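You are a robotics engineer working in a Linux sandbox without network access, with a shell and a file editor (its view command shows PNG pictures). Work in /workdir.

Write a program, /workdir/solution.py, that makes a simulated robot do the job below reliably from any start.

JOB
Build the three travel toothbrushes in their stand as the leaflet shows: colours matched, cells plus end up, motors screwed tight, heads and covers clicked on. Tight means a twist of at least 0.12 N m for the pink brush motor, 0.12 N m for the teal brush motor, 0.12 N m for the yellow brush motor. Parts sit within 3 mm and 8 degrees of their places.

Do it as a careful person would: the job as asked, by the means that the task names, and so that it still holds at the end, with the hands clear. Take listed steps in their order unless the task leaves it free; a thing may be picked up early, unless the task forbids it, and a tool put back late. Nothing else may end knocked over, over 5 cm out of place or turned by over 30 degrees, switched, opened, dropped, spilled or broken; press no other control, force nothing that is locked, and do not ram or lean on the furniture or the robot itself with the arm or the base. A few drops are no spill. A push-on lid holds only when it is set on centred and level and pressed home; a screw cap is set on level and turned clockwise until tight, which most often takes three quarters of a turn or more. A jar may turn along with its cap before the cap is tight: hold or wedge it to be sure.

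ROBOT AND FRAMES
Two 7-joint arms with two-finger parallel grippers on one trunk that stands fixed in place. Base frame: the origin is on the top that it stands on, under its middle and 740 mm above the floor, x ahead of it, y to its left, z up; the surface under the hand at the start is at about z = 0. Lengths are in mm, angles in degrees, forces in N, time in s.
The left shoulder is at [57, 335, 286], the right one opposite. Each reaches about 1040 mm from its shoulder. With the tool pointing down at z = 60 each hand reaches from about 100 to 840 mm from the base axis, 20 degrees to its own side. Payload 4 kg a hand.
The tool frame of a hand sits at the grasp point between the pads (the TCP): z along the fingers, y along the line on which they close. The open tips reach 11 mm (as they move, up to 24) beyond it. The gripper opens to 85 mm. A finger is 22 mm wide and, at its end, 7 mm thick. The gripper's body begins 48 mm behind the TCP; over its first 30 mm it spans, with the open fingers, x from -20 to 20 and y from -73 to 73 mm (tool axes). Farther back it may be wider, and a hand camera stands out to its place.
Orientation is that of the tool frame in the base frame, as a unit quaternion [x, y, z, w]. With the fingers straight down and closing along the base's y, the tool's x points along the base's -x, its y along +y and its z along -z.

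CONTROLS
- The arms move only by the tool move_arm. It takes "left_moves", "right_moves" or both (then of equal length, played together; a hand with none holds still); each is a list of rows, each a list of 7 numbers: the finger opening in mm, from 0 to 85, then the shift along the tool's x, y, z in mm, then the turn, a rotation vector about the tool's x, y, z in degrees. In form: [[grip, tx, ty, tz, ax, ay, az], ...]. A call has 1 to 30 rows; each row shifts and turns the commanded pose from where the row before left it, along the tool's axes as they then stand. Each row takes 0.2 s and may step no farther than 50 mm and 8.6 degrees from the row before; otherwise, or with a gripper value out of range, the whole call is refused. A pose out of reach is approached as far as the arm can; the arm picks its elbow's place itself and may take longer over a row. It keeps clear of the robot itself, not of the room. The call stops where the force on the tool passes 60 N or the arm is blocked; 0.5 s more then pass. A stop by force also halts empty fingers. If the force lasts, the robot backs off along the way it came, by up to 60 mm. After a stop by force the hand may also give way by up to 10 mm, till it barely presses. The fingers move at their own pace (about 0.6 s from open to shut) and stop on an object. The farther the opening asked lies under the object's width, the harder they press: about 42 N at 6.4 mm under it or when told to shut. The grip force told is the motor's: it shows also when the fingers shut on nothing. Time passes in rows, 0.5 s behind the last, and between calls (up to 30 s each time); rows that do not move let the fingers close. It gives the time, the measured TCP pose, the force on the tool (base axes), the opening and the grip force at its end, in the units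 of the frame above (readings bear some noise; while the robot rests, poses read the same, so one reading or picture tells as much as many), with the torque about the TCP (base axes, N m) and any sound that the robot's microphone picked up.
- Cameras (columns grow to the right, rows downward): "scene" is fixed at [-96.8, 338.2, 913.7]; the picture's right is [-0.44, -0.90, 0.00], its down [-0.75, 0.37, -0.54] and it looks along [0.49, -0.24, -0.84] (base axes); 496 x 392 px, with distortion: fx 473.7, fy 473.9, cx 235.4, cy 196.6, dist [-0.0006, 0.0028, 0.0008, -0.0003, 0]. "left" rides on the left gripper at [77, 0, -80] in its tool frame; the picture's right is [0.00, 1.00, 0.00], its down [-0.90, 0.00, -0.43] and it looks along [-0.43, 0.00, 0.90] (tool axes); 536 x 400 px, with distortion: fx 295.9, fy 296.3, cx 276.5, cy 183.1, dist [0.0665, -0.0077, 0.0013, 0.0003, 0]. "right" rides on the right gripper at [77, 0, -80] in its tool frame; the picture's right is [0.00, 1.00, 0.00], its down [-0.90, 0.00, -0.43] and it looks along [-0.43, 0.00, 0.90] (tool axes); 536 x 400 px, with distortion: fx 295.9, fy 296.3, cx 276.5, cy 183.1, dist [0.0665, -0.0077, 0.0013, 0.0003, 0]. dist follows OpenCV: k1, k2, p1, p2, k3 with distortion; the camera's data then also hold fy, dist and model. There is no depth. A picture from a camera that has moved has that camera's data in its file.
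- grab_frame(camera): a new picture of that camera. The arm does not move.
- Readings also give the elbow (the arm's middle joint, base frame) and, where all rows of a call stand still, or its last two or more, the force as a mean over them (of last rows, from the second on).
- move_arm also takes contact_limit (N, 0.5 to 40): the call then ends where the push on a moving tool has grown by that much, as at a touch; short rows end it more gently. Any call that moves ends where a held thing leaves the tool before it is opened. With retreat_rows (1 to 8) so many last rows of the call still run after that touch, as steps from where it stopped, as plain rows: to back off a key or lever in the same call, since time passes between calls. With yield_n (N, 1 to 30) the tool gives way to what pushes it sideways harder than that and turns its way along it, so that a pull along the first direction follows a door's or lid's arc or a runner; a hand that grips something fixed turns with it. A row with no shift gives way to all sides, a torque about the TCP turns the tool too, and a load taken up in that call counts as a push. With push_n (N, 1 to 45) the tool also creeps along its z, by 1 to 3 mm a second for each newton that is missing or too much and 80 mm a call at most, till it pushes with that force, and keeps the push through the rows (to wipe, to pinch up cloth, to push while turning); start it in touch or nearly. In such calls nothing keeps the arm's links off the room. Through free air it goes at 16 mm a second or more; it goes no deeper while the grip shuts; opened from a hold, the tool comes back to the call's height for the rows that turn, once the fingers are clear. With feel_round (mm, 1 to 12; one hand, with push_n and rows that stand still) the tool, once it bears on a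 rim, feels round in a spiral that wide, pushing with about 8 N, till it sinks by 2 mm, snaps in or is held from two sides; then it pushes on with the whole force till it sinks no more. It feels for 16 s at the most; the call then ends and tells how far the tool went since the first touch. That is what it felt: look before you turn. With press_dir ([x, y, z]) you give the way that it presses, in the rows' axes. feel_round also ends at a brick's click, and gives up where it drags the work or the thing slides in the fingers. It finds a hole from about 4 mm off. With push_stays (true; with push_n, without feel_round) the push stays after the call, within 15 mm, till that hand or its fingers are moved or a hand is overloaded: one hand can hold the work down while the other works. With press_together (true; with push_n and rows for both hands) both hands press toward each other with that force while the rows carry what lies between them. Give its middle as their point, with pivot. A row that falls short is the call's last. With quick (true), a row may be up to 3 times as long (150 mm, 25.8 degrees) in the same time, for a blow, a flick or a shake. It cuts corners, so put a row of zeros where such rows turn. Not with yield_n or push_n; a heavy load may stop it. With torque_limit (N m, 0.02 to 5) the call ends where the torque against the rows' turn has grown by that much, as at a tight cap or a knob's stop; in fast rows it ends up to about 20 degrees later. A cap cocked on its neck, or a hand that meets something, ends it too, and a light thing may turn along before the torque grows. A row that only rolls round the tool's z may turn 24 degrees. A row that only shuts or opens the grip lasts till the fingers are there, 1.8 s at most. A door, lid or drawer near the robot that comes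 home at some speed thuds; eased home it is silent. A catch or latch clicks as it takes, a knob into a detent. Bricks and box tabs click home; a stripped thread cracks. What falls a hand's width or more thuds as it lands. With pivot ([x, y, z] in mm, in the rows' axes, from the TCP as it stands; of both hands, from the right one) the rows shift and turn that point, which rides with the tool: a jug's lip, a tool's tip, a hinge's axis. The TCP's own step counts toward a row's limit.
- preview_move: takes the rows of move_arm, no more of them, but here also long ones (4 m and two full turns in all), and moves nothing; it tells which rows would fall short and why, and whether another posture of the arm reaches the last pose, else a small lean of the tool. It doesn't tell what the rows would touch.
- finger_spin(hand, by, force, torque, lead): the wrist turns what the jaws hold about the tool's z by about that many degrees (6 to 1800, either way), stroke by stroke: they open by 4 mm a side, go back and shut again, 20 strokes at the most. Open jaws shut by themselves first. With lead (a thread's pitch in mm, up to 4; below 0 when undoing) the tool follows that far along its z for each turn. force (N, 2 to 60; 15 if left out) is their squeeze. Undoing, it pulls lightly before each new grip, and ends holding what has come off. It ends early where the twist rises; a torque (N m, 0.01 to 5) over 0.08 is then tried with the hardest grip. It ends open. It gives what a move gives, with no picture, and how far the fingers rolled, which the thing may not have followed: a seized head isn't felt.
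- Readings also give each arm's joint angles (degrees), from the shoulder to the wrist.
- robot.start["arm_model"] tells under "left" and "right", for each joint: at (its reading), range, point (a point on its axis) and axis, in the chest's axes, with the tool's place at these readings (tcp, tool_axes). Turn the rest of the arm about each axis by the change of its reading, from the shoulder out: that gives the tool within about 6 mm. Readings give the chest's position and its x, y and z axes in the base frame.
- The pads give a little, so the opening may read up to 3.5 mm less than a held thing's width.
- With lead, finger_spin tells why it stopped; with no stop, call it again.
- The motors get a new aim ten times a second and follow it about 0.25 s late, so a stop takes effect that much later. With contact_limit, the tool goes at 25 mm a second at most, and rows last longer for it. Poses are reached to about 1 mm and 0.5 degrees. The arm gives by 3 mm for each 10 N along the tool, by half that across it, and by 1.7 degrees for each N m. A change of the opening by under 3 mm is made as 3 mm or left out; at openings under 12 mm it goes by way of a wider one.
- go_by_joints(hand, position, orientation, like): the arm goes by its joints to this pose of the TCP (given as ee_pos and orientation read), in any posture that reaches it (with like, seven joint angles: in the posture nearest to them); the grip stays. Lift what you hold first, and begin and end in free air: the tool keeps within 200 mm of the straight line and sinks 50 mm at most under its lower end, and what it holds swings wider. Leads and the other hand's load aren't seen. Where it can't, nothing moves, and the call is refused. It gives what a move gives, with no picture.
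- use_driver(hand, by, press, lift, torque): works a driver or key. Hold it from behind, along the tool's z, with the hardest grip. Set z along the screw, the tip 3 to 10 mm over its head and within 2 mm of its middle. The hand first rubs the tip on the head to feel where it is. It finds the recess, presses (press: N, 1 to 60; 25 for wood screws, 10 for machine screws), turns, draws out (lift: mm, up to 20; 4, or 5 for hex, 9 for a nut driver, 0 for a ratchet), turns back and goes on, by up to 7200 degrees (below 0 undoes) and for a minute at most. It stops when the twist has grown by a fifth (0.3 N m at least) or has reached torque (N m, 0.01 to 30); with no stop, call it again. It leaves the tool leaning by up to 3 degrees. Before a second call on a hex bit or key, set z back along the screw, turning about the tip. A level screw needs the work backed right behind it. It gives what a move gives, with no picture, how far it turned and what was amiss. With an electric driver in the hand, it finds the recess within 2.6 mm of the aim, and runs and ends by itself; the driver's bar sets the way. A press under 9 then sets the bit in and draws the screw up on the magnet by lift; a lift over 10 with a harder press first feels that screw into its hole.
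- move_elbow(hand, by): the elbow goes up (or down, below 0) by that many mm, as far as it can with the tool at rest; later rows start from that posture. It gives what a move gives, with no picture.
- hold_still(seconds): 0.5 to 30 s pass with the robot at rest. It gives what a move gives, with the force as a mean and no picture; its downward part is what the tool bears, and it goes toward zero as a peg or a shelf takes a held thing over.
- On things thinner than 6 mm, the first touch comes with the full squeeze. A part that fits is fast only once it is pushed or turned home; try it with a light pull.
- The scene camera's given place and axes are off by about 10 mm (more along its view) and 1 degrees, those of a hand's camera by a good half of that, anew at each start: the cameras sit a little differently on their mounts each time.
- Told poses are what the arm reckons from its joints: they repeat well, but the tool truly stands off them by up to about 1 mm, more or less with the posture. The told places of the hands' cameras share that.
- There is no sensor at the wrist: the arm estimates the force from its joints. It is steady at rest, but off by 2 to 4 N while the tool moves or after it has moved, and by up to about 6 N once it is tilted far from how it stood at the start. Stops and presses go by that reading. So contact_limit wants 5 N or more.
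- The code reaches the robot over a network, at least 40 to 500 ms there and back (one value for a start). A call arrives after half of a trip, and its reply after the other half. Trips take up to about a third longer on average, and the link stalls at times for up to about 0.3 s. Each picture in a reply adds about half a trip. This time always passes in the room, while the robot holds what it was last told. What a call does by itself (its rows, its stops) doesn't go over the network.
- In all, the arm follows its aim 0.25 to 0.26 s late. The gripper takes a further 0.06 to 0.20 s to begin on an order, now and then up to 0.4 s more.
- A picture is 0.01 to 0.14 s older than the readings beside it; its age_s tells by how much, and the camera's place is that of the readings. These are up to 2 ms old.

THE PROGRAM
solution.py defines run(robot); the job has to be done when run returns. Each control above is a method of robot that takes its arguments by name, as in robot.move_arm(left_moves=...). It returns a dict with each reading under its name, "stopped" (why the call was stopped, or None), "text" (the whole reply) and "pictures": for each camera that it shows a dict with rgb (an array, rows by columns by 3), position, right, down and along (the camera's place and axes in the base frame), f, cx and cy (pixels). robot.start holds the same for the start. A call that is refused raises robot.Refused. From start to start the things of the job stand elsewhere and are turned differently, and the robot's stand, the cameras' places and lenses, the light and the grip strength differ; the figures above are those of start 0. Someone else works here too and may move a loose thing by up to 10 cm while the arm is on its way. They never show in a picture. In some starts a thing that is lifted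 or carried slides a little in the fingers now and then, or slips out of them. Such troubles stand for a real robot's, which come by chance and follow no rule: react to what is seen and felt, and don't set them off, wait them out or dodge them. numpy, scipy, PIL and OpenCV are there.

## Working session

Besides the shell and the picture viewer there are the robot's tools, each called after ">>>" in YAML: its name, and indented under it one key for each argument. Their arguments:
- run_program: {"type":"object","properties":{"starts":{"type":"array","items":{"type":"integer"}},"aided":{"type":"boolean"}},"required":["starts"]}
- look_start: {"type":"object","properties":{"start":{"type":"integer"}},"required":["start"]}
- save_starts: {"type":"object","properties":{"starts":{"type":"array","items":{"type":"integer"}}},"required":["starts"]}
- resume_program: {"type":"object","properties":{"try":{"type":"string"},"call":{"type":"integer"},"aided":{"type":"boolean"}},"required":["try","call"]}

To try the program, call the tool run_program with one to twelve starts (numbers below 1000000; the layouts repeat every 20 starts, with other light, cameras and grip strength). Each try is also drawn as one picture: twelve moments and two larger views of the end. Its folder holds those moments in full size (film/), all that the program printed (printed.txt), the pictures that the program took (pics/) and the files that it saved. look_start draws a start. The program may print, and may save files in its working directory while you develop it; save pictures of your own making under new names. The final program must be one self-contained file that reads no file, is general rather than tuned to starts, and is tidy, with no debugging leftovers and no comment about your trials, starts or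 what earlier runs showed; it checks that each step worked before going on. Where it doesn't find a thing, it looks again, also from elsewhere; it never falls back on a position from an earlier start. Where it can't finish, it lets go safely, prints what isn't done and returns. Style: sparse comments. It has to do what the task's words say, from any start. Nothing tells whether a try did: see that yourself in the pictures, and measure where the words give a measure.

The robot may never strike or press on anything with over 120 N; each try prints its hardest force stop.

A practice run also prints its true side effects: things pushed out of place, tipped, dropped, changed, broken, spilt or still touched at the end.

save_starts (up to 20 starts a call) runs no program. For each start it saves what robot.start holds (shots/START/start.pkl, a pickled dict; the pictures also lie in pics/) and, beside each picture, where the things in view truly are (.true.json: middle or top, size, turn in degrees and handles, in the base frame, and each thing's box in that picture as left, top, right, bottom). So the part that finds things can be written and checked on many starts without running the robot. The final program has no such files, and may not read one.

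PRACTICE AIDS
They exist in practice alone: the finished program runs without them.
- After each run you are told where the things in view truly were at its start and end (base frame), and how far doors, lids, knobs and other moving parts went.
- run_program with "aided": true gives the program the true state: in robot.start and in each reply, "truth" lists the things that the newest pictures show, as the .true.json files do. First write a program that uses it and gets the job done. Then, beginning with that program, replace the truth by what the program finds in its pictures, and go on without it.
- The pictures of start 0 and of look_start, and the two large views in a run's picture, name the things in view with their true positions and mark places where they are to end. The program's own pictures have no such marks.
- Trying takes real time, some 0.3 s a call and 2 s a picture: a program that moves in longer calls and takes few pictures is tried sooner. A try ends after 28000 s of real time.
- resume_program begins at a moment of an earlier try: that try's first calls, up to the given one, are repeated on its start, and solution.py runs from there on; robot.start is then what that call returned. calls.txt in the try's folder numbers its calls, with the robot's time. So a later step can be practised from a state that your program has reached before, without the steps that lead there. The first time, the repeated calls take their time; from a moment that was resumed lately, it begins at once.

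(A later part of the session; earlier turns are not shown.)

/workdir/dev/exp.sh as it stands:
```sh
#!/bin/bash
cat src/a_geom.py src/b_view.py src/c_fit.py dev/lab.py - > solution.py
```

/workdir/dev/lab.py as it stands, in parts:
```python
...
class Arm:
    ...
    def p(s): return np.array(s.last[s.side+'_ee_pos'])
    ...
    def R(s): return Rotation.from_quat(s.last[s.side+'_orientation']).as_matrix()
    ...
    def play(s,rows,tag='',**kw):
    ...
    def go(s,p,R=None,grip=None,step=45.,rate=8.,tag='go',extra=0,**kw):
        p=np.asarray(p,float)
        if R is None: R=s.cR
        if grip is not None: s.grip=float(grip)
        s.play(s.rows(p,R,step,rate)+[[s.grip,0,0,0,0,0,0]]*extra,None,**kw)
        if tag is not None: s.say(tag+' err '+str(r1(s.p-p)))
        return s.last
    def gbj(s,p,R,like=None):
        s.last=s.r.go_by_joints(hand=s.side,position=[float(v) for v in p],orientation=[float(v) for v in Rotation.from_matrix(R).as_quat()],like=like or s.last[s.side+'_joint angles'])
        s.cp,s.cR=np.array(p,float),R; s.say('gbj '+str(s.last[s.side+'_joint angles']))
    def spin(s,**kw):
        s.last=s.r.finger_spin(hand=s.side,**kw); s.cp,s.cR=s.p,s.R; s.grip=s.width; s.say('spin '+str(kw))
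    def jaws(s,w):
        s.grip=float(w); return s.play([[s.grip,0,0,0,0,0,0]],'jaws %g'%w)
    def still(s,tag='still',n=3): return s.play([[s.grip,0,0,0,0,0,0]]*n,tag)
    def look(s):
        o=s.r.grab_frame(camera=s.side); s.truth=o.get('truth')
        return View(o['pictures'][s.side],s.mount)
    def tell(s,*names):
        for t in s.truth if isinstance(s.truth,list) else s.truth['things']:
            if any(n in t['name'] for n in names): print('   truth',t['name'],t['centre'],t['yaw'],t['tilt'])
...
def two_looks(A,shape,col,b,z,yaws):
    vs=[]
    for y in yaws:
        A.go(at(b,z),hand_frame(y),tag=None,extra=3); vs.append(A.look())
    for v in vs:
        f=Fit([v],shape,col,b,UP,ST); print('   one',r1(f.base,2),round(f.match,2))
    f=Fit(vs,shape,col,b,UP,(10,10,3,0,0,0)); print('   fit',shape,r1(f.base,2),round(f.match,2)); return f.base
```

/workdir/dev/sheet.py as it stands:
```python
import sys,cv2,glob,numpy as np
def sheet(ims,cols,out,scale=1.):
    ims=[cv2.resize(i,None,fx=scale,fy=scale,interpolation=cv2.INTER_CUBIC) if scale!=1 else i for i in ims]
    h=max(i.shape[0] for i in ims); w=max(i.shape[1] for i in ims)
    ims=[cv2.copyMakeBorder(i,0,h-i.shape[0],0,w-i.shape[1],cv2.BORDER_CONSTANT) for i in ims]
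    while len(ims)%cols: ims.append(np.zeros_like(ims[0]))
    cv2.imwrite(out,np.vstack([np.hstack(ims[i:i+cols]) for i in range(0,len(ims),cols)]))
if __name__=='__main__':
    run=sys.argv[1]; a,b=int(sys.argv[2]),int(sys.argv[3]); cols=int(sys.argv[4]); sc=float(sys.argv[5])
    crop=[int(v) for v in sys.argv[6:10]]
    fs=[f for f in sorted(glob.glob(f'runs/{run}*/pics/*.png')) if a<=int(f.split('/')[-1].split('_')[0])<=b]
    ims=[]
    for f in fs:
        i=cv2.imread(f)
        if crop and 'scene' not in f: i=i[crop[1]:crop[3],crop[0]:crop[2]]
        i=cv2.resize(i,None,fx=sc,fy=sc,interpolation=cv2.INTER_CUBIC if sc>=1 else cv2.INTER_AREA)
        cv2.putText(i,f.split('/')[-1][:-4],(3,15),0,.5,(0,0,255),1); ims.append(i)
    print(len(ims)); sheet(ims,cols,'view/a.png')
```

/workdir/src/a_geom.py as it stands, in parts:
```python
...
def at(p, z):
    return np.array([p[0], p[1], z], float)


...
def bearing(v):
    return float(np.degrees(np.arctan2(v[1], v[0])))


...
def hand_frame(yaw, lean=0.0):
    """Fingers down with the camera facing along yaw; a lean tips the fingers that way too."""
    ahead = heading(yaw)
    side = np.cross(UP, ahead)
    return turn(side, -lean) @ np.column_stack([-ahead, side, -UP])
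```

```bash
cd /workdir; head -18 runs/007_start0/printed.txt | cut -c1-260; tail -2 runs/007_start0/calls.txt; python3 dev/sheet.py 007 1 400 6 1.0 136 100 416 400; cp view/a.png view/b.png; python3 -c "
import cv2,glob
i=cv2.imread(sorted(glob.glob('runs/007_start0/pics/*scene.png'))[-1]); cv2.imwrite('view/a.png',cv2.resize(i[:300,:300],None,fx=3,fy=3,interpolation=cv2.INTER_CUBIC))"
```

```text
[171.6] go err [-0.2, 0.5, -1.6] p [602.4, 17.6, 128.4] F [0.4, 0.9, -0.1] M [-0.09, 0.08, 0.08] w 27.2 gf 18.4 
[175.5] gbj [19.7, 30.5, -27.1, 111.4, 20.0, 42.4, 35.5] p [368.6, 77.4, 110.7] F [0.5, 0.5, 0.2] M [-0.06, 0.06, -0.04] w 27.2 gf 18.0 
[176.9] go err [-0.2, 0.2, 0.0] p [368.7, 77.7, 86.0] F [-0.2, 0.5, -0.6] M [-0.07, -0.03, 0.06] w 27.2 gf 18.7 
[179.2] go err [0.2, -0.6, -0.5] p [369.1, 76.9, 70.5] F [0.0, 0.8, -0.1] M [-0.05, -0.16, -0.01] w 27.2 gf 18.0 
[180.4] still p [369.1, 77.0, 70.8] F [-0.1, 0.9, -0.2] M [-0.05, -0.16, -0.04] w 27.2 gf 18.4 
   truth black seal ring [718.0, 16.0, 19.0] -180.0 0
   truth black seal ring [660.0, 16.0, 19.0] -180.0 0
   truth black seal ring [368.0, 76.0, 51.0] 180.0 1
[181.6] jaws 36 p [369.1, 77.0, 70.8] F [-0.2, 0.8, -0.1] M [-0.05, -0.18, -0.04] w 36.0 gf 0.1 
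[182.8] go err [0.0, 0.1, -0.3] p [368.9, 77.6, 109.7] F [-0.3, 0.5, -0.8] M [0.01, -0.14, 0.04] w 36.0 gf 0.1 
   truth pink brush handle [369.0, 77.0, 33.0] -163.0 0
   truth black seal ring [718.0, 16.0, 19.0] -180.0 0
   truth black seal ring [660.0, 16.0, 19.0] -180.0 0
   truth black seal ring [368.0, 76.0, 50.0] -180.0 0
[184.2] go err [-0.3, 0.1, -0.3] p [329.7, 150.1, 169.7] F [0.3, 0.0, -0.1] M [-0.01, 0.02, -0.02] w 45.2 gf 0.1 
[190.4] gbj [-8.3, 61.6, -82.5, 121.1, 49.7, 78.6, -60.9] p [252.2, 178.4, 97.8] F [-0.2, 1.3, 0.0] M [-0.24, -0.09, 0.0] w 45.2 gf 0.1 
[191.6] still p [252.2, 178.4, 97.8] F [-0.2, 1.3, 0.0] M [-0.21, -0.09, -0.01] w 45.2 gf 0.0 
[244.81627617 185.72060715  12.99977169] 138.68613074461146 0.8317757009345794
193 235.0 s grab_frame
194 235.2 s grab_frame
13
```

View /workdir/view/b.png

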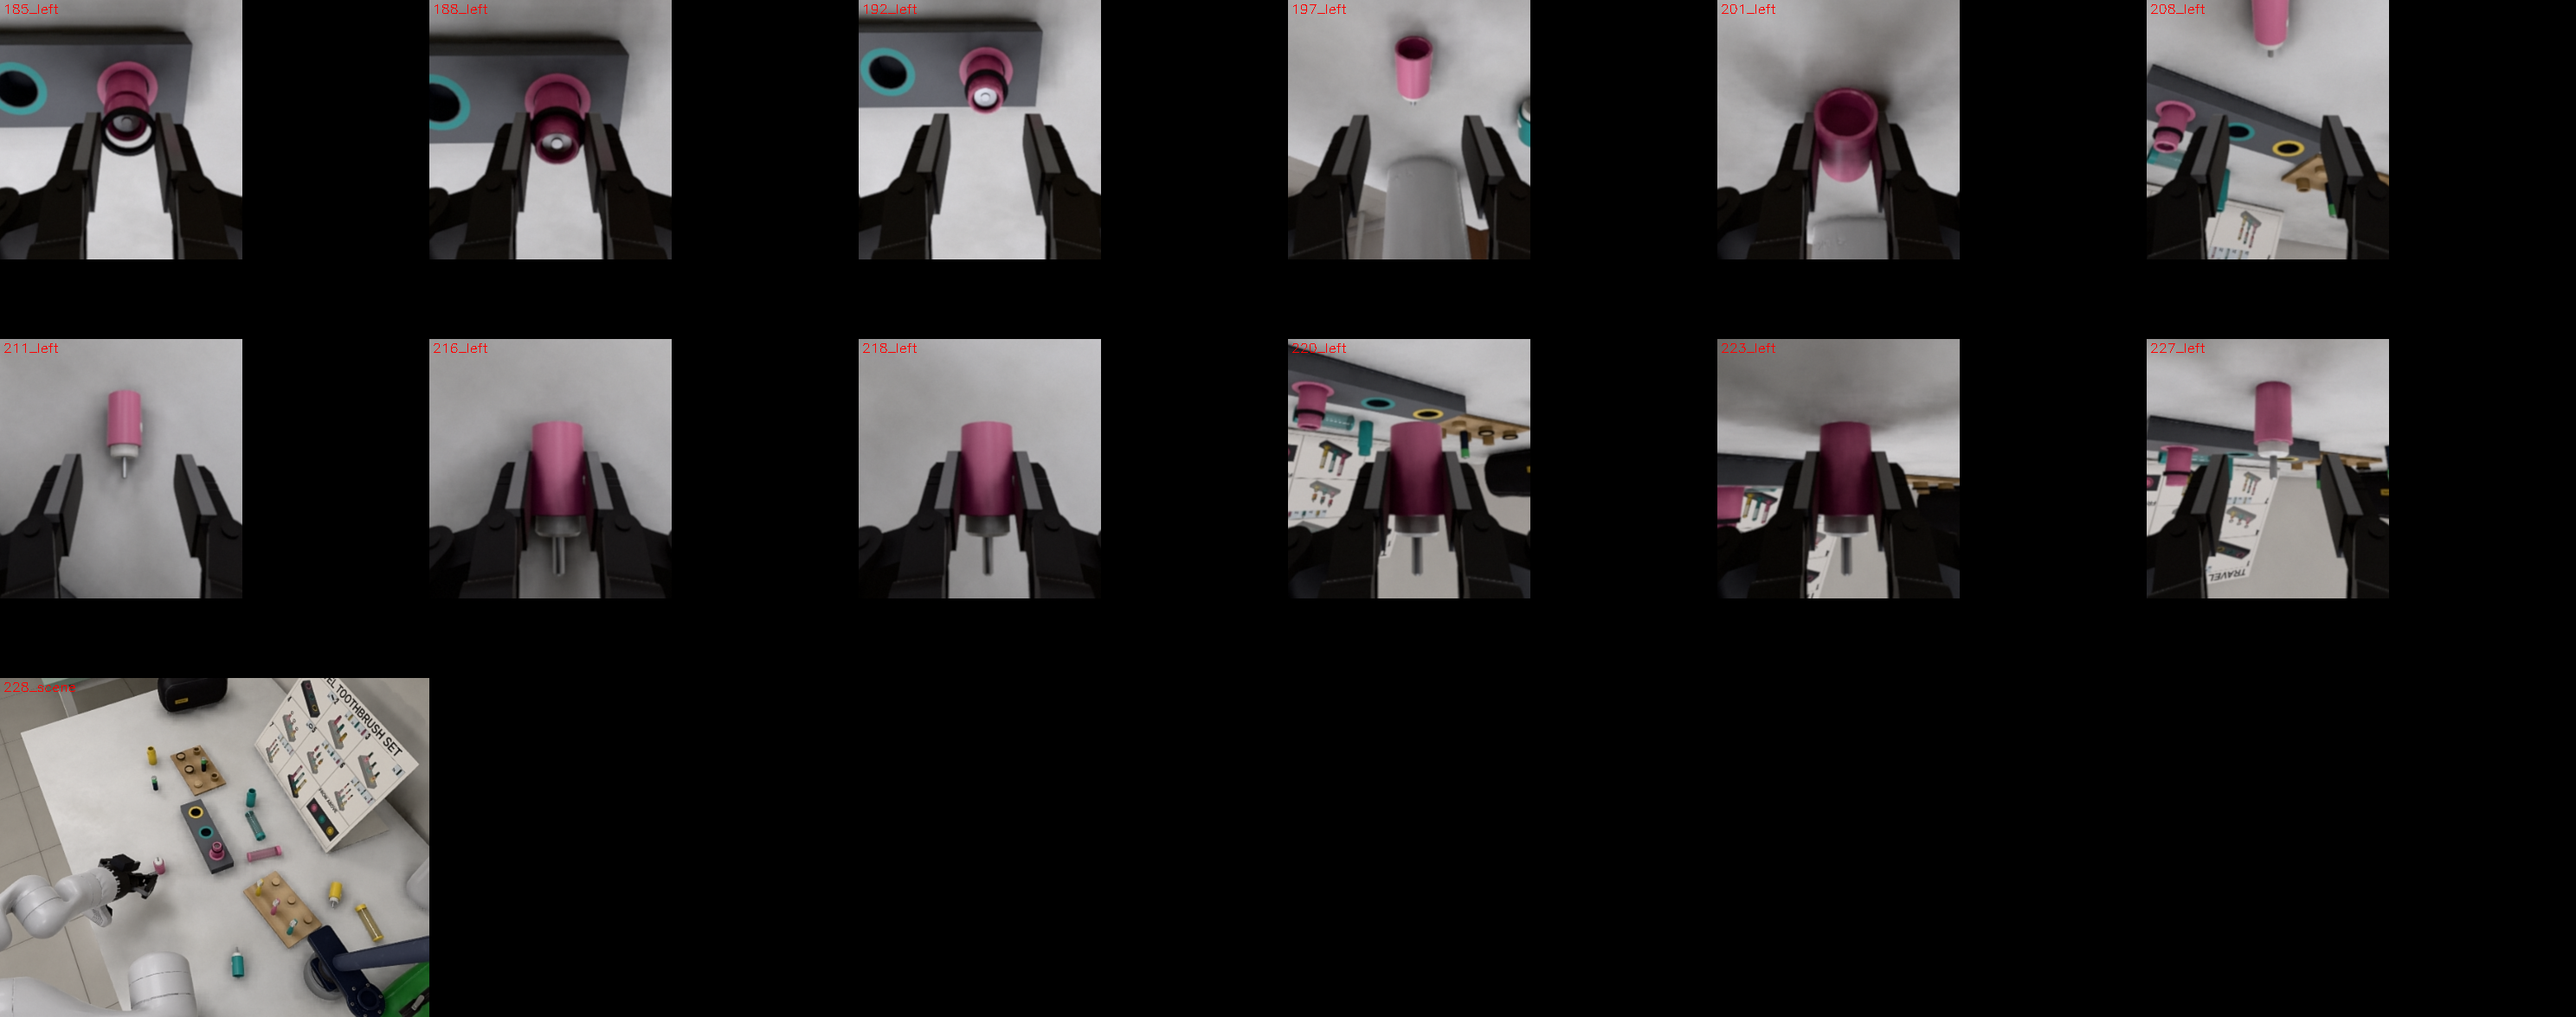

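```bash
cd /workdir; dev/exp.sh <<'E'
def run(robot):
    A=Arm(robot,'left'); A.grip=45.
    hh=np.array([368.85,77.5,4]); R=hand_frame(86)
    A.go(A.cp+[0,0,60]); A.gbj([400,220,110],R,like=[10,30,-20,110,20,45,35])
    m=two_looks(A,'motor','pink',np.array([401,219,0.]),100,[170,86])
    A.go(at(m,43),step=15,extra=2); A.jaws(0); A.look(); print('off',A.p-m); off=A.p-m
    A.go(at(m,140)); A.go(at(hh,140)); A.go(at(hh,off[2]+62+4),extra=3); A.look()
    A.go(at(hh,off[2]+50),step=2,contact_limit=6); A.still(); A.look(); A.tell('pink brush motor','pink brush handle')
    print('base z',A.p[2]-off[2])
    for k in range(8):
        A.play([[0,0,0,0,0,0,7.5]]*4,'turn',push_n=6); A.still(); A.look(); A.tell('pink brush motor','pink brush handle')
        if A.last['left_joint angles'][6]>150: break
    print(A.last['text'])
    A.spin(by=360,lead=2,force=20,torque=0.2); A.look(); A.tell('pink brush motor','pink brush handle','stand')
    A.spin(by=360,lead=2,force=20,torque=0.2); A.look(); A.tell('pink brush motor','pink brush handle','stand')
E
```

```text
(no output)
```

>>> resume_program:
  try: "007_start0"
  call: 192
  aided: true

```text
start 0: the program ran to its end; ended at 340 s after 35 calls; force stops 0; side effects: none; picture: runs/008_start0/film.png
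truly, at the start (base frame, mm): stone toothbrush stand middle [438.0, 73.0, 12.0], turned -4.0 degrees; pink brush handle middle [448.0, -1.0, 29.0], turned -146.0 degrees; battery cell middle [650.0, 126.0, 25.0], turned -49.0 degrees; black seal ring middle [718.0, 16.0, 19.0], turned 180.0 degrees; teal brush handle middle [481.0, -85.0, 29.0], turned 86.0 degrees; battery cell middle [646.0, -23.0, 33.0], turned 38.0 degrees; black seal ring middle [660.0, 16.0, 19.0], turned 180.0 degrees; yellow brush handle middle [748.0, 95.0, 29.0], turned 164.0 degrees; battery cell middle [589.0, 147.0, 25.0], turned -99.0 degrees; black seal ring middle [602.0, 16.0, 19.0], turned 180.0 degrees; pink brush motor middle [221.0, 206.0, 13.0], turned 139.0 degrees; pink brush head middle [174.0, 29.0, 42.0], turned -173.0 degrees; pink brush cover middle [320.0, -32.0, 13.0], turned 78.0 degrees; teal brush motor middle [111.0, 159.0, 13.0], turned -26.0 degrees; teal brush head middle [117.0, 22.0, 42.0], turned -173.0 degrees; teal brush cover middle [406.0, -56.0, 13.0], turned -7.0 degrees
truly, at the end (base frame, mm): stone toothbrush stand middle [438.0, 73.0, 12.0], turned -4.0 degrees; pink brush handle middle [368.0, 78.0, 33.0], turned -68.0 degrees; battery cell middle [650.0, 126.0, 25.0], turned -49.0 degrees; black seal ring middle [718.0, 16.0, 19.0], turned -180.0 degrees; teal brush handle middle [481.0, -85.0, 29.0], turned 86.0 degrees; battery cell middle [645.0, -23.0, 33.0], turned 38.0 degrees; black seal ring middle [660.0, 16.0, 19.0], turned -180.0 degrees; yellow brush handle middle [748.0, 95.0, 29.0], turned 164.0 degrees; black seal ring middle [368.0, 78.0, 50.0], turned -85.0 degrees; pink brush motor middle [368.0, 78.0, 86.0], turned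 -22.0 degrees; pink brush head middle [174.0, 29.0, 42.0], turned -173.0 degrees; pink brush cover middle [320.0, -32.0, 13.0], turned 78.0 degrees; teal brush motor middle [111.0, 159.0, 13.0], turned -26.0 degrees; teal brush head middle [117.0, 22.0, 42.0], turned -173.0 degrees; teal brush cover middle [406.0, -56.0, 13.0], turned -7.0 degrees; yellow brush motor middle [144.0, -121.0, 13.0], turned 136.0 degrees
6.0, 33.0] -167.0 0
   truth pink brush motor [369.0, 76.0, 87.0] 69.0 0
[269.0] turn p [369.2, 76.8, 98.3] F [-0.9, 2.0, 7.2] M [-0.2, 0.17, 0.01] w 25.6 gf 41.9 
[270.2] still p [369.2, 76.7, 98.3] F [-0.7, 2.1, 7.4] M [-0.17, 0.16, -0.02] w 25.6 gf 41.7 
   truth pink brush handle [369.0, 76.0, 33.0] -168.0 0
   truth pink brush motor [369.0, 76.0, 87.0] 39.0 0
[271.8] turn p [369.5, 76.8, 98.1] F [-0.8, 2.1, 8.1] M [0.03, -0.02, 0.05] w 25.6 gf 41.5 
[273.0] still p [369.5, 76.8, 98.1] F [-0.8, 2.2, 8.2] M [0.0, -0.04, 0.04] w 25.6 gf 42.3 
   truth pink brush handle [369.0, 76.0, 33.0] -169.0 0
   truth pink brush motor [369.0, 76.0, 87.0] 9.0 0
[274.6] turn p [369.7, 77.2, 97.9] F [-1.5, 1.1, 6.5] M [0.12, -0.3, 0.01] w 25.6 gf 42.1 
[275.8] still p [369.7, 76.9, 97.9] F [-2.6, 1.1, 7.2] M [0.1, -0.13, 0.0] w 25.6 gf 41.6 
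   truth pink brush handle [369.0, 76.0, 33.0] -171.0 0
   truth pink brush motor [369.0, 76.0, 86.0] -21.0 0
t: 275.8
left_ee_pos: [369.7, 76.9, 97.9]
left_orientation: [0.529, 0.849, 0.001, -0.001]
left_contact_force: [-2.6, 1.1, 7.2]
left_mean force: [-2.53, 1.12, 7.06]
left_moment: [0.1, -0.13, 0.0]
left_grip_width: 25.6
left_gripper_force: 41.6
left_joint angles: [-2.2, 50.4, -68.1, 110.8, 55.3, 60.4, 152.8]
left_elbow: [380.0, 351.8, 559.0]
right_ee_pos: [434.5, -220.0, 520.4]
right_orientation: [0.0, 1.0, 0.0, 0.0]
right_contact_force: [-1.5, 0.4, 1.2]
right_mean force: [-1.47, 0.42, 1.16]
right_moment: [0.0, -0.34, 0.05]
right_grip_width: 85.2
right_gripper_force: 0.1
right_joint angles: [-5.8, 18.2, -39.4, 48.4, 12.9, 116.8, 153.7]
right_elbow: [186.1, -349.9, 686.8]
left joints allow a turn about the tool's z of: [30.0, -360.0]
chest position: [-0.2, -0.1, 285.8]
chest axes: [[1.0, 0.0, 0.0001], [0.0, 1.0, 0.0], [-0.0001, 0.0, 1.0]]
[307.4] spin {'by': 360, 'lead': 2, 'force': 20, 'torque': 0.2} p [370.2, 78.5, 96.8] F [-0.7, 1.3, -0.5] M [-0.3, -0.06, 0.02] w 38.4 gf 0.1 ['fingers rolled: 360.0', 'strokes: 3']
   truth stone toothbrush stand [438.0, 73.0, 12.0] -4.0 0
   truth pink brush handle [368.0, 77.0, 33.0] -128.0 0
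   truth pink brush motor [368.0, 77.0, 86.0] -22.0 0
[339.6] spin {'by': 360, 'lead': 2, 'force': 20, 'torque': 0.2} p [369.5, 79.2, 96.5] F [-1.5, 2.0, 0.0] M [-0.17, -0.28, -0.06] w 38.0 gf 0.0 ['fingers rolled: 360.0', 'strokes: 3']
   truth stone toothbrush stand [438.0, 73.0, 12.0] -4.0 0
   truth pink brush handle [368.0, 78.0, 33.0] -68.0 0
   truth pink brush motor [368.0, 78.0, 86.0] -22.0 0
```

```bash
cd /workdir; head -26 runs/008_start0/printed.txt | cut -c1-260; tail -n 22 runs/008_start0/calls.txt | tr '\n' ';'; python3 dev/sheet.py 008 228 400 6 1.8 196 130 356 330
```

```text
[236.9] go err [0.0, -0.4, -1.4] p [373.2, 267.5, 134.5] F [-0.6, -1.2, -1.6] M [0.07, -0.17, 0.07] w 45.2 gf 0.1 
[243.9] gbj [-7.5, 27.9, -33.7, 118.7, 23.7, 39.8, 52.2] p [400.6, 220.0, 110.6] F [1.0, 0.0, -1.0] M [0.03, 0.14, 0.0] w 45.2 gf 0.1 
   one [401.35, 219.89, 0.0] 0.9
   one [401.38, 219.9, 0.0] 1.0
   fit motor [401.38, 219.88, 0.18] 0.94
[252.9] go err [0.0, -0.5, 0.1] p [401.4, 219.4, 43.1] F [-0.3, 0.7, -0.4] M [-0.21, -0.07, -0.01] w 45.2 gf 0.0 
[254.1] jaws 0 p [401.5, 219.4, 43.3] F [-0.1, 0.4, -0.1] M [-0.14, -0.07, 0.01] w 25.6 gf 41.7 
off [ 0.11808246 -0.4757968  43.12215729]
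[255.4] go err [0.2, -0.5, 0.8] p [401.6, 219.4, 140.8] F [0.2, 0.9, -1.8] M [-0.07, 0.02, -0.02] w 25.6 gf 41.9 
[257.0] go err [0.0, -0.4, -0.1] p [368.9, 77.1, 139.9] F [-0.2, 0.6, -0.2] M [-0.12, -0.16, -0.01] w 25.6 gf 42.0 
[258.4] go err [-0.1, -0.4, 0.3] p [368.8, 77.1, 109.4] F [-1.1, 1.2, -1.8] M [-0.15, -0.11, 0.02] w 25.6 gf 41.6 
[260.7] go err [-0.1, -0.8, 6.1] p [368.8, 76.7, 99.2] F [-0.6, 1.2, -0.1] M [-0.16, -0.09, 0.01] w 25.6 gf 41.8 ["stopped in row 7 (left hand): the force on the tool changed by as much as was asked; the commanded pose now lies on the row's line, as far along 
[261.9] still p [368.9, 76.7, 99.2] F [-0.6, 1.3, -0.1] M [-0.19, -0.1, -0.03] w 25.6 gf 41.9 
   truth pink brush handle [368.0, 77.0, 33.0] -163.0 0
   truth pink brush motor [368.0, 77.0, 87.0] 129.0 0
base z 56.07784271101294
[263.5] turn p [369.2, 76.6, 98.9] F [-1.9, 1.2, 4.6] M [-0.01, -0.05, 0.11] w 25.6 gf 42.3 
[264.7] still p [369.3, 76.6, 98.9] F [-2.0, 1.4, 4.8] M [-0.03, -0.1, 0.09] w 25.6 gf 42.0 
   truth pink brush handle [369.0, 76.0, 33.0] -165.0 0
   truth pink brush motor [369.0, 76.0, 87.0] 99.0 0
[266.2] turn p [369.3, 76.6, 98.7] F [-1.0, 1.2, 2.6] M [-0.1, -0.06, -0.11] w 25.6 gf 41.7 
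[267.4] still p [369.3, 76.6, 98.7] F [-1.0, 1.4, 2.9] M [-0.08, -0.04, -0.11] w 25.6 gf 41.5 
   truth pink brush handle [369.0, 76.0, 33.0] -167.0 0
   truth pink brush motor [369.0, 76.0, 87.0] 69.0 0
[269.0] turn p [369.2, 76.8, 98.3] F [-0.9, 2.0, 7.2] M [-0.2, 0.17, 0.01] w 25.6 gf 41.9 
[270.2] still p [369.2, 76.7, 98.3] F [-0.7, 2.1, 7.4] M [-0.17, 0.16, -0.02] w 25.6 gf 41.7 
206 260.7 s move_arm;207 261.9 s move_arm;208 262.0 s grab_frame;209 263.5 s move_arm;210 264.7 s move_arm;211 264.8 s grab_frame;212 266.2 s move_arm;213 267.4 s move_arm;214 267.6 s grab_frame;215 269.0 s move_arm;216 270.2 s move_arm;217 270.4 s grab_frame;218 271.8 s move_arm;219 273.0 s move_arm;220 273.1 s grab_frame;221 274.6 s move_arm;222 275.8 s move_arm;223 275.9 s grab_frame;224 307.4 s finger_spin;225 307.6 s grab_frame;226 339.6 s finger_spin;227 339.7 s grab_frame;12
```

View /workdir/view/a.png

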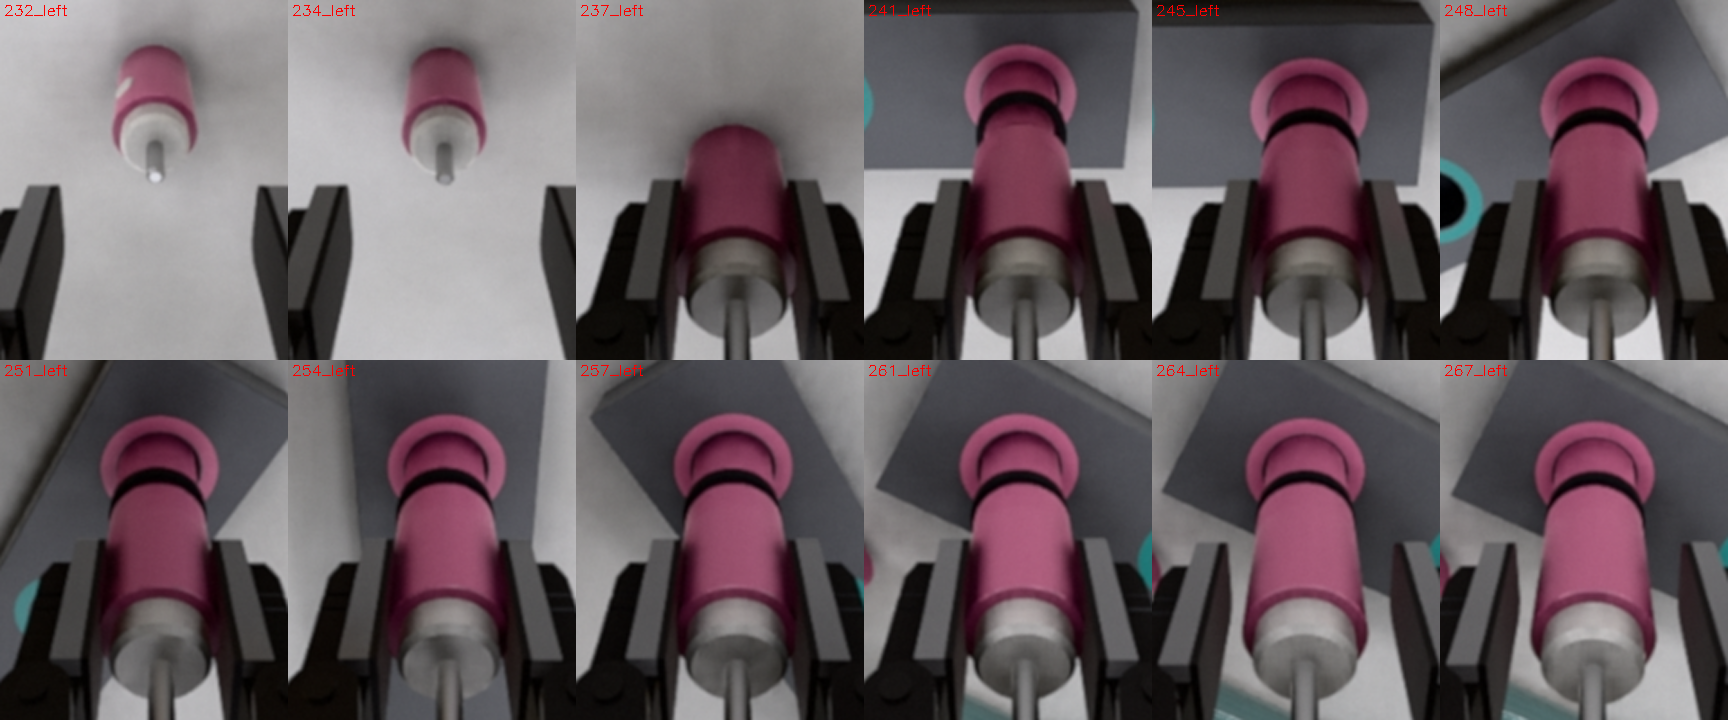

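```bash
cd /workdir; cat >> dev/lab.py <<'E'
def yaws(A,col='pink'):
    A.look(); T={t['name']:t for t in (A.truth if isinstance(A.truth,list) else A.truth['things'])}
    h,m=T.get(col+' brush handle'),T.get(col+' brush motor'); st=T.get('stone toothbrush stand')
    print('      handle',h and h['yaw'],'motor',m and (m['yaw'],m['centre'],m['tilt']),'rel',h and m and (h['yaw']-m['yaw'])%360,'tool',round(bearing(-A.R[:,0]),1),'stand',st and (st['centre'],st['yaw']))
E
dev/exp.sh <<'E'
def run(robot):
    A=Arm(robot,'left'); A.grip=0.
    hh=np.array([368.85,77.5,4]); yaws(A)
    for stroke in range(3):
        A.jaws(36); z=A.p[2]
        A.go(at(hh,z+3),hand_frame(30),tag=None); A.go(at(hh,z+3),hand_frame(140),tag=None); A.go(at(hh,97.5-1.3*stroke),hand_frame(140),extra=2); A.jaws(0); yaws(A)
        for k in range(6):
            A.play([[0,0,0,0,0,0,0]]*(3 if k==0 else 0)+[[0,0,0,0,0,0,5]]*6+[[0,0,0,0,0,0,0]],'turn',push_n=14); yaws(A)
E
```

```text
(no output)
```

>>> resume_program:
  try: "008_start0"
  call: 222
  aided: true

```text
start 0: the program ran to its end; ended at 347 s after 55 calls; force stops 0; side effects: tb motor pink is still touched; picture: runs/009_start0/film.png
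truly, at the start (base frame, mm): stone toothbrush stand middle [438.0, 73.0, 12.0], turned -4.0 degrees; pink brush handle middle [448.0, -1.0, 29.0], turned -146.0 degrees; battery cell middle [650.0, 126.0, 25.0], turned -49.0 degrees; black seal ring middle [718.0, 16.0, 19.0], turned 180.0 degrees; teal brush handle middle [481.0, -85.0, 29.0], turned 86.0 degrees; battery cell middle [646.0, -23.0, 33.0], turned 38.0 degrees; black seal ring middle [660.0, 16.0, 19.0], turned 180.0 degrees; yellow brush handle middle [748.0, 95.0, 29.0], turned 164.0 degrees; battery cell middle [589.0, 147.0, 25.0], turned -99.0 degrees; black seal ring middle [602.0, 16.0, 19.0], turned 180.0 degrees; pink brush motor middle [221.0, 206.0, 13.0], turned 139.0 degrees; pink brush head middle [174.0, 29.0, 42.0], turned -173.0 degrees; pink brush cover middle [320.0, -32.0, 13.0], turned 78.0 degrees; teal brush motor middle [111.0, 159.0, 13.0], turned -26.0 degrees; teal brush head middle [117.0, 22.0, 42.0], turned -173.0 degrees; teal brush cover middle [406.0, -56.0, 13.0], turned -7.0 degrees
truly, at the end (base frame, mm): stone toothbrush stand middle [438.0, 73.0, 12.0], turned -4.0 degrees; pink brush handle middle [367.0, 77.0, 33.0], turned 164.0 degrees; battery cell middle [650.0, 126.0, 25.0], turned -49.0 degrees; black seal ring middle [718.0, 16.0, 19.0], turned -180.0 degrees; teal brush handle middle [481.0, -85.0, 29.0], turned 86.0 degrees; battery cell middle [645.0, -23.0, 33.0], turned 38.0 degrees; black seal ring middle [660.0, 16.0, 19.0], turned -180.0 degrees; yellow brush handle middle [748.0, 95.0, 29.0], turned 164.0 degrees; black seal ring middle [368.0, 78.0, 50.0], turned 146.0 degrees; pink brush motor middle [367.0, 77.0, 84.0], turned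 158.0 degrees; pink brush head middle [174.0, 29.0, 42.0], turned -173.0 degrees; pink brush cover middle [320.0, -32.0, 13.0], turned 78.0 degrees; teal brush motor middle [111.0, 159.0, 13.0], turned -26.0 degrees; teal brush head middle [117.0, 22.0, 42.0], turned -173.0 degrees; teal brush cover middle [406.0, -56.0, 13.0], turned -7.0 degrees; yellow brush motor middle [144.0, -121.0, 13.0], turned 136.0 degrees
 80.3 stand ([438.0, 73.0, 12.0], -4.0)
[316.8] turn p [370.7, 78.4, 89.1] F [1.2, 3.1, 14.5] M [0.13, -0.09, 0.05] w 25.6 gf 41.6 
      handle 178.0 motor (68.0, [369.0, 76.0, 85.0], 0) rel 110.0 tool 50.3 stand ([438.0, 73.0, 12.0], -4.0)
[319.0] turn p [370.4, 77.7, 89.0] F [0.4, 1.0, 13.6] M [-0.08, -0.12, 0.11] w 25.6 gf 41.7 
      handle 176.0 motor (38.0, [368.0, 76.0, 85.0], 0) rel 138.0 tool 20.1 stand ([438.0, 73.0, 12.0], -4.0)
[321.1] turn p [370.3, 77.2, 88.7] F [0.4, 0.2, 14.3] M [-0.14, -0.02, 0.01] w 25.6 gf 42.1 
      handle 174.0 motor (8.0, [367.0, 77.0, 85.0], 0) rel 166.0 tool -9.8 stand ([438.0, 73.0, 12.0], -4.0)
[323.5] turn p [369.7, 76.6, 88.8] F [0.6, -0.2, 15.3] M [-0.25, -0.06, 0.0] w 25.6 gf 41.5 
      handle 172.0 motor (-22.0, [367.0, 77.0, 85.0], 1) rel 194.0 tool -40.0 stand ([438.0, 73.0, 12.0], -4.0)
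[325.3] jaws 36 p [369.9, 76.6, 89.0] F [0.2, 1.0, 0.4] M [-0.22, -0.01, 0.0] w 36.0 gf 0.1 
[332.5] go err [-1.4, 2.4, -6.8] p [367.5, 79.9, 88.1] F [-1.2, 0.7, -1.3] M [-0.05, -0.26, -0.09] w 36.0 gf 0.1 
[333.5] jaws 0 p [367.5, 79.9, 88.1] F [-1.3, 0.6, -1.0] M [-0.06, -0.27, -0.06] w 25.6 gf 41.9 
      handle 172.0 motor (-22.0, [369.0, 78.0, 85.0], 1) rel 194.0 tool 140.2 stand ([438.0, 73.0, 12.0], -4.0)
[336.3] turn p [368.9, 79.2, 87.6] F [0.2, 4.3, 13.0] M [-0.18, -0.16, 0.04] w 25.6 gf 42.3 
      handle 171.0 motor (-52.0, [369.0, 76.0, 84.0], 1) rel 223.0 tool 110.4 stand ([438.0, 73.0, 12.0], -4.0)
[338.4] turn p [370.0, 79.4, 87.3] F [0.6, 3.9, 14.4] M [-0.21, -0.47, -0.02] w 25.6 gf 41.7 
      handle 169.0 motor (-82.0, [369.0, 76.0, 84.0], 1) rel 251.0 tool 80.3 stand ([438.0, 73.0, 12.0], -4.0)
[340.6] turn p [370.7, 78.7, 86.8] F [1.0, 2.4, 13.2] M [-0.17, -0.43, 0.08] w 25.6 gf 41.9 
      handle 167.0 motor (-112.0, [369.0, 76.0, 84.0], 1) rel 279.0 tool 50.6 stand ([438.0, 73.0, 12.0], -4.0)
[342.8] turn p [370.9, 77.8, 87.0] F [2.1, 1.0, 14.7] M [-0.24, -0.37, -0.02] w 25.6 gf 41.5 
      handle 166.0 motor (-142.0, [368.0, 76.0, 84.0], 1) rel 308.0 tool 20.2 stand ([438.0, 73.0, 12.0], -4.0)
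[344.9] turn p [370.7, 76.7, 86.5] F [1.8, 0.3, 14.0] M [-0.36, -0.28, -0.09] w 25.6 gf 42.1 
      handle 164.0 motor (-172.0, [368.0, 76.0, 84.0], 0) rel 336.0 tool -9.8 stand ([438.0, 73.0, 12.0], -4.0)
[347.1] turn p [369.6, 76.1, 86.5] F [0.4, -1.1, 17.4] M [-0.26, -0.25, -0.02] w 25.6 gf 41.8 
      handle 164.0 motor (158.0, [367.0, 77.0, 84.0], 0) rel 6.0 tool -39.8 stand ([438.0, 73.0, 12.0], -4.0)
```

```bash
cd /workdir; tail -n 1 runs/009_start0/calls.txt; dev/exp.sh <<'E'
def run(robot):
    A=Arm(robot,'left'); A.grip=0.
    hh=np.array([368.6,77.6,4]); yaws(A)
    for stroke,push in enumerate((8,14,22)):
        A.jaws(36); A.gbj(at(hh,100),hand_frame(30)); A.gbj(at(hh,100),hand_frame(140),like=[25,30,-20,110,20,45,-10]); A.go(at(hh,94),extra=2); A.jaws(0); yaws(A)
        for k in range(9 if stroke==0 else 5):
            A.play([[0,0,0,0,0,0,0]]*(3 if k==0 else 0)+[[0,0,0,0,0,0,3]]*5+[[0,0,0,0,0,0,0]],'turn',push_n=push); yaws(A)
E
```

```text
277 347.2 s grab_frame
```

>>> resume_program:
  try: "009_start0"
  call: 276
  aided: true

```text
start 0: the program ran to its end; ended at 421 s after 57 calls; force stops 0; side effects: tb motor pink is still touched; picture: runs/010_start0/film.png
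truly, at the start (base frame, mm): stone toothbrush stand middle [438.0, 73.0, 12.0], turned -4.0 degrees; pink brush handle middle [448.0, -1.0, 29.0], turned -146.0 degrees; battery cell middle [650.0, 126.0, 25.0], turned -49.0 degrees; black seal ring middle [718.0, 16.0, 19.0], turned 180.0 degrees; teal brush handle middle [481.0, -85.0, 29.0], turned 86.0 degrees; battery cell middle [646.0, -23.0, 33.0], turned 38.0 degrees; black seal ring middle [660.0, 16.0, 19.0], turned 180.0 degrees; yellow brush handle middle [748.0, 95.0, 29.0], turned 164.0 degrees; battery cell middle [589.0, 147.0, 25.0], turned -99.0 degrees; black seal ring middle [602.0, 16.0, 19.0], turned 180.0 degrees; pink brush motor middle [221.0, 206.0, 13.0], turned 139.0 degrees; pink brush head middle [174.0, 29.0, 42.0], turned -173.0 degrees; pink brush cover middle [320.0, -32.0, 13.0], turned 78.0 degrees; teal brush motor middle [111.0, 159.0, 13.0], turned -26.0 degrees; teal brush head middle [117.0, 22.0, 42.0], turned -173.0 degrees; teal brush cover middle [406.0, -56.0, 13.0], turned -7.0 degrees
truly, at the end (base frame, mm): stone toothbrush stand middle [430.0, 77.0, 12.0], turned -5.0 degrees; pink brush handle middle [362.0, 84.0, 33.0], turned -35.0 degrees; battery cell middle [650.0, 126.0, 25.0], turned -49.0 degrees; black seal ring middle [718.0, 16.0, 19.0], turned -180.0 degrees; teal brush handle middle [481.0, -85.0, 29.0], turned 86.0 degrees; battery cell middle [645.0, -23.0, 33.0], turned 38.0 degrees; black seal ring middle [660.0, 16.0, 19.0], turned -180.0 degrees; yellow brush handle middle [748.0, 95.0, 29.0], turned 164.0 degrees; black seal ring middle [363.0, 83.0, 50.0], turned -56.0 degrees; pink brush motor middle [365.0, 83.0, 84.0], turned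 -115.0 degrees; pink brush head middle [174.0, 29.0, 42.0], turned -173.0 degrees; pink brush cover middle [320.0, -32.0, 13.0], turned 78.0 degrees; teal brush motor middle [111.0, 159.0, 13.0], turned -26.0 degrees; teal brush head middle [117.0, 22.0, 42.0], turned -173.0 degrees; teal brush cover middle [406.0, -56.0, 13.0], turned -7.0 degrees; yellow brush motor middle [144.0, -121.0, 13.0], turned 136.0 degrees
turn p [369.1, 76.7, 93.9] F [-2.5, 1.2, 13.5] M [0.08, -0.01, 0.08] w 25.6 gf 41.8 
      handle 73.0 motor (2.0, [368.0, 76.0, 83.0], 0) rel 71.0 tool 110.1 stand ([438.0, 73.0, 12.0], -4.0)
[396.1] turn p [369.2, 76.6, 93.9] F [-2.2, 3.0, 15.8] M [-0.02, 0.21, -0.01] w 25.6 gf 41.1 
      handle 59.0 motor (-13.0, [368.0, 76.0, 83.0], 0) rel 72.0 tool 95.2 stand ([438.0, 73.0, 12.0], -4.0)
[398.0] turn p [369.1, 76.7, 93.9] F [-2.3, 2.0, 13.2] M [0.09, -0.06, 0.14] w 25.6 gf 41.3 
      handle 44.0 motor (-28.0, [368.0, 76.0, 83.0], 0) rel 72.0 tool 80.0 stand ([438.0, 72.0, 12.0], -4.0)
[400.0] turn p [369.1, 76.7, 93.9] F [-2.5, 2.4, 14.8] M [-0.06, 0.17, 0.01] w 25.6 gf 41.4 
      handle 29.0 motor (-43.0, [368.0, 76.0, 83.0], 0) rel 72.0 tool 65.0 stand ([438.0, 72.0, 12.0], -4.0)
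[401.8] jaws 36 p [368.9, 76.7, 93.9] F [-0.4, 1.0, -0.9] M [-0.03, -0.08, -0.01] w 36.0 gf 0.0 
[403.7] gbj [-0.3, 46.1, -62.4, 111.1, 50.4, 55.9, 63.1] p [368.9, 77.3, 100.1] F [0.0, 0.5, -0.5] M [0.01, -0.06, -0.02] w 36.0 gf 0.0 
[408.4] gbj [24.7, 30.7, -20.2, 111.8, 16.0, 40.3, -14.7] p [369.0, 77.2, 100.2] F [-0.7, 1.2, 0.2] M [-0.15, -0.14, 0.14] w 36.0 gf 0.0 
[409.6] go err [-0.2, -0.1, 0.3] p [368.4, 77.5, 94.3] F [0.4, 1.0, -0.2] M [-0.15, 0.0, -0.01] w 36.0 gf 0.0 
[410.8] jaws 0 p [368.5, 77.4, 94.5] F [0.6, 1.0, 0.2] M [-0.13, 0.02, -0.02] w 25.6 gf 42.7 
      handle 31.0 motor (-41.0, [361.0, 83.0, 83.0], 0) rel 72.0 tool 140.0 stand ([430.0, 77.0, 12.0], -5.0)
[413.3] turn p [367.9, 76.1, 94.3] F [-4.1, 1.8, 22.9] M [0.22, 0.15, 0.1] w 25.6 gf 42.1 
      handle 17.0 motor (-57.0, [362.0, 83.0, 83.0], 1) rel 74.0 tool 124.8 stand ([430.0, 77.0, 12.0], -5.0)
[415.3] turn p [366.4, 75.3, 94.3] F [-8.2, -0.7, 20.8] M [0.1, 0.31, 0.22] w 25.6 gf 41.6 
      handle 5.0 motor (-71.0, [363.0, 83.0, 83.0], 1) rel 76.0 tool 109.9 stand ([430.0, 77.0, 12.0], -5.0)
[417.3] turn p [364.4, 74.9, 94.3] F [-9.6, 0.5, 22.6] M [-0.04, 0.45, 0.22] w 25.6 gf 42.1 
      handle -9.0 motor (-86.0, [363.0, 83.0, 84.0], 2) rel 77.0 tool 94.9 stand ([430.0, 77.0, 12.0], -5.0)
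[419.3] turn p [363.8, 74.8, 94.3] F [-11.1, -0.8, 22.0] M [0.11, 0.54, 0.18] w 26.0 gf 41.7 
      handle -23.0 motor (-101.0, [365.0, 83.0, 84.0], 3) rel 78.0 tool 79.9 stand ([430.0, 77.0, 12.0], -5.0)
[421.3] turn p [361.5, 75.8, 94.2] F [-14.0, 1.3, 21.3] M [0.24, 0.68, 0.25] w 26.0 gf 42.3 
      handle -35.0 motor (-115.0, [365.0, 83.0, 84.0], 3) rel 80.0 tool 65.0 stand ([430.0, 77.0, 12.0], -5.0)
```

```bash
cd /workdir; cut -c1-150 runs/010_start0/printed.txt | sed 's/ stand (.*//' | head -24
```

```text
      handle 164.0 motor (158.0, [367.0, 77.0, 84.0], 0) rel 6.0 tool -39.8
[348.9] jaws 36 p [369.5, 76.5, 86.5] F [-0.4, 0.9, 0.6] M [-0.16, -0.15, -0.01] w 36.0 gf 0.1 
[351.9] gbj [18.8, 32.3, -28.7, 111.9, 22.8, 41.4, 89.0] p [368.4, 77.5, 99.6] F [-0.2, 0.8, -1.7] M [-0.16, -0.02, 0.03] w 36.0 gf 0.1 
[357.9] gbj [25.0, 30.6, -19.4, 111.9, 15.0, 40.0, -13.6] p [368.8, 77.6, 99.7] F [-0.7, -0.5, -0.6] M [0.05, -0.13, 0.05] w 36.0 gf 0.1 
[359.1] go err [-0.3, -0.1, 0.0] p [368.3, 77.5, 94.0] F [-0.3, -0.1, -0.7] M [-0.01, -0.16, -0.01] w 36.0 gf 0.0 
[360.1] jaws 0 p [368.3, 77.5, 94.1] F [-0.4, -0.2, -0.2] M [-0.06, -0.14, -0.01] w 25.6 gf 41.7 
      handle 170.0 motor (164.0, [368.0, 77.0, 84.0], 0) rel 6.0 tool 140.0
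[362.7] turn p [369.0, 77.1, 94.1] F [-2.3, 1.3, 8.5] M [0.05, 0.06, 0.05] w 25.6 gf 41.5 
      handle 168.0 motor (149.0, [368.0, 76.0, 84.0], 0) rel 19.0 tool 125.2
[364.6] turn p [369.3, 77.1, 94.0] F [-1.2, 2.1, 9.4] M [-0.12, 0.08, 0.03] w 25.6 gf 41.9 
      handle 167.0 motor (134.0, [369.0, 76.0, 83.0], 0) rel 33.0 tool 110.0
[366.6] turn p [369.5, 77.3, 93.9] F [-1.0, 3.1, 8.3] M [0.02, -0.03, -0.06] w 25.6 gf 42.3 
      handle 165.0 motor (119.0, [369.0, 76.0, 83.0], 0) rel 46.0 tool 95.2
[368.6] turn p [369.1, 77.3, 93.9] F [0.7, 1.6, 6.3] M [0.01, -0.02, -0.07] w 25.6 gf 41.8 
      handle 164.0 motor (104.0, [368.0, 76.0, 83.0], 0) rel 60.0 tool 79.9
[370.5] turn p [369.4, 77.3, 93.9] F [-1.5, 1.7, 8.8] M [-0.2, 0.14, -0.01] w 25.6 gf 42.0 
      handle 156.0 motor (89.0, [368.0, 76.0, 83.0], 0) rel 67.0 tool 65.1
[372.5] turn p [369.5, 77.3, 93.8] F [-0.9, 1.4, 10.1] M [-0.01, 0.2, 0.04] w 25.6 gf 41.6 
      handle 141.0 motor (74.0, [368.0, 76.0, 83.0], 0) rel 67.0 tool 50.1
[374.5] turn p [369.2, 77.3, 93.8] F [-0.5, 0.9, 9.2] M [0.01, 0.01, 0.09] w 25.6 gf 41.8 
      handle 127.0 motor (59.0, [368.0, 76.0, 83.0], 0) rel 68.0 tool 35.1
[376.4] turn p [369.7, 77.1, 93.8] F [-0.2, 1.9, 8.8] M [0.04, 0.07, 0.02] w 25.6 gf 41.7 
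      handle 112.0 motor (44.0, [369.0, 76.0, 83.0], 0) rel 68.0 tool 20.0
[378.4] turn p [369.2, 76.8, 93.8] F [-0.5, 2.0, 9.5] M [-0.12, -0.01, -0.08] w 25.6 gf 42.1 
```

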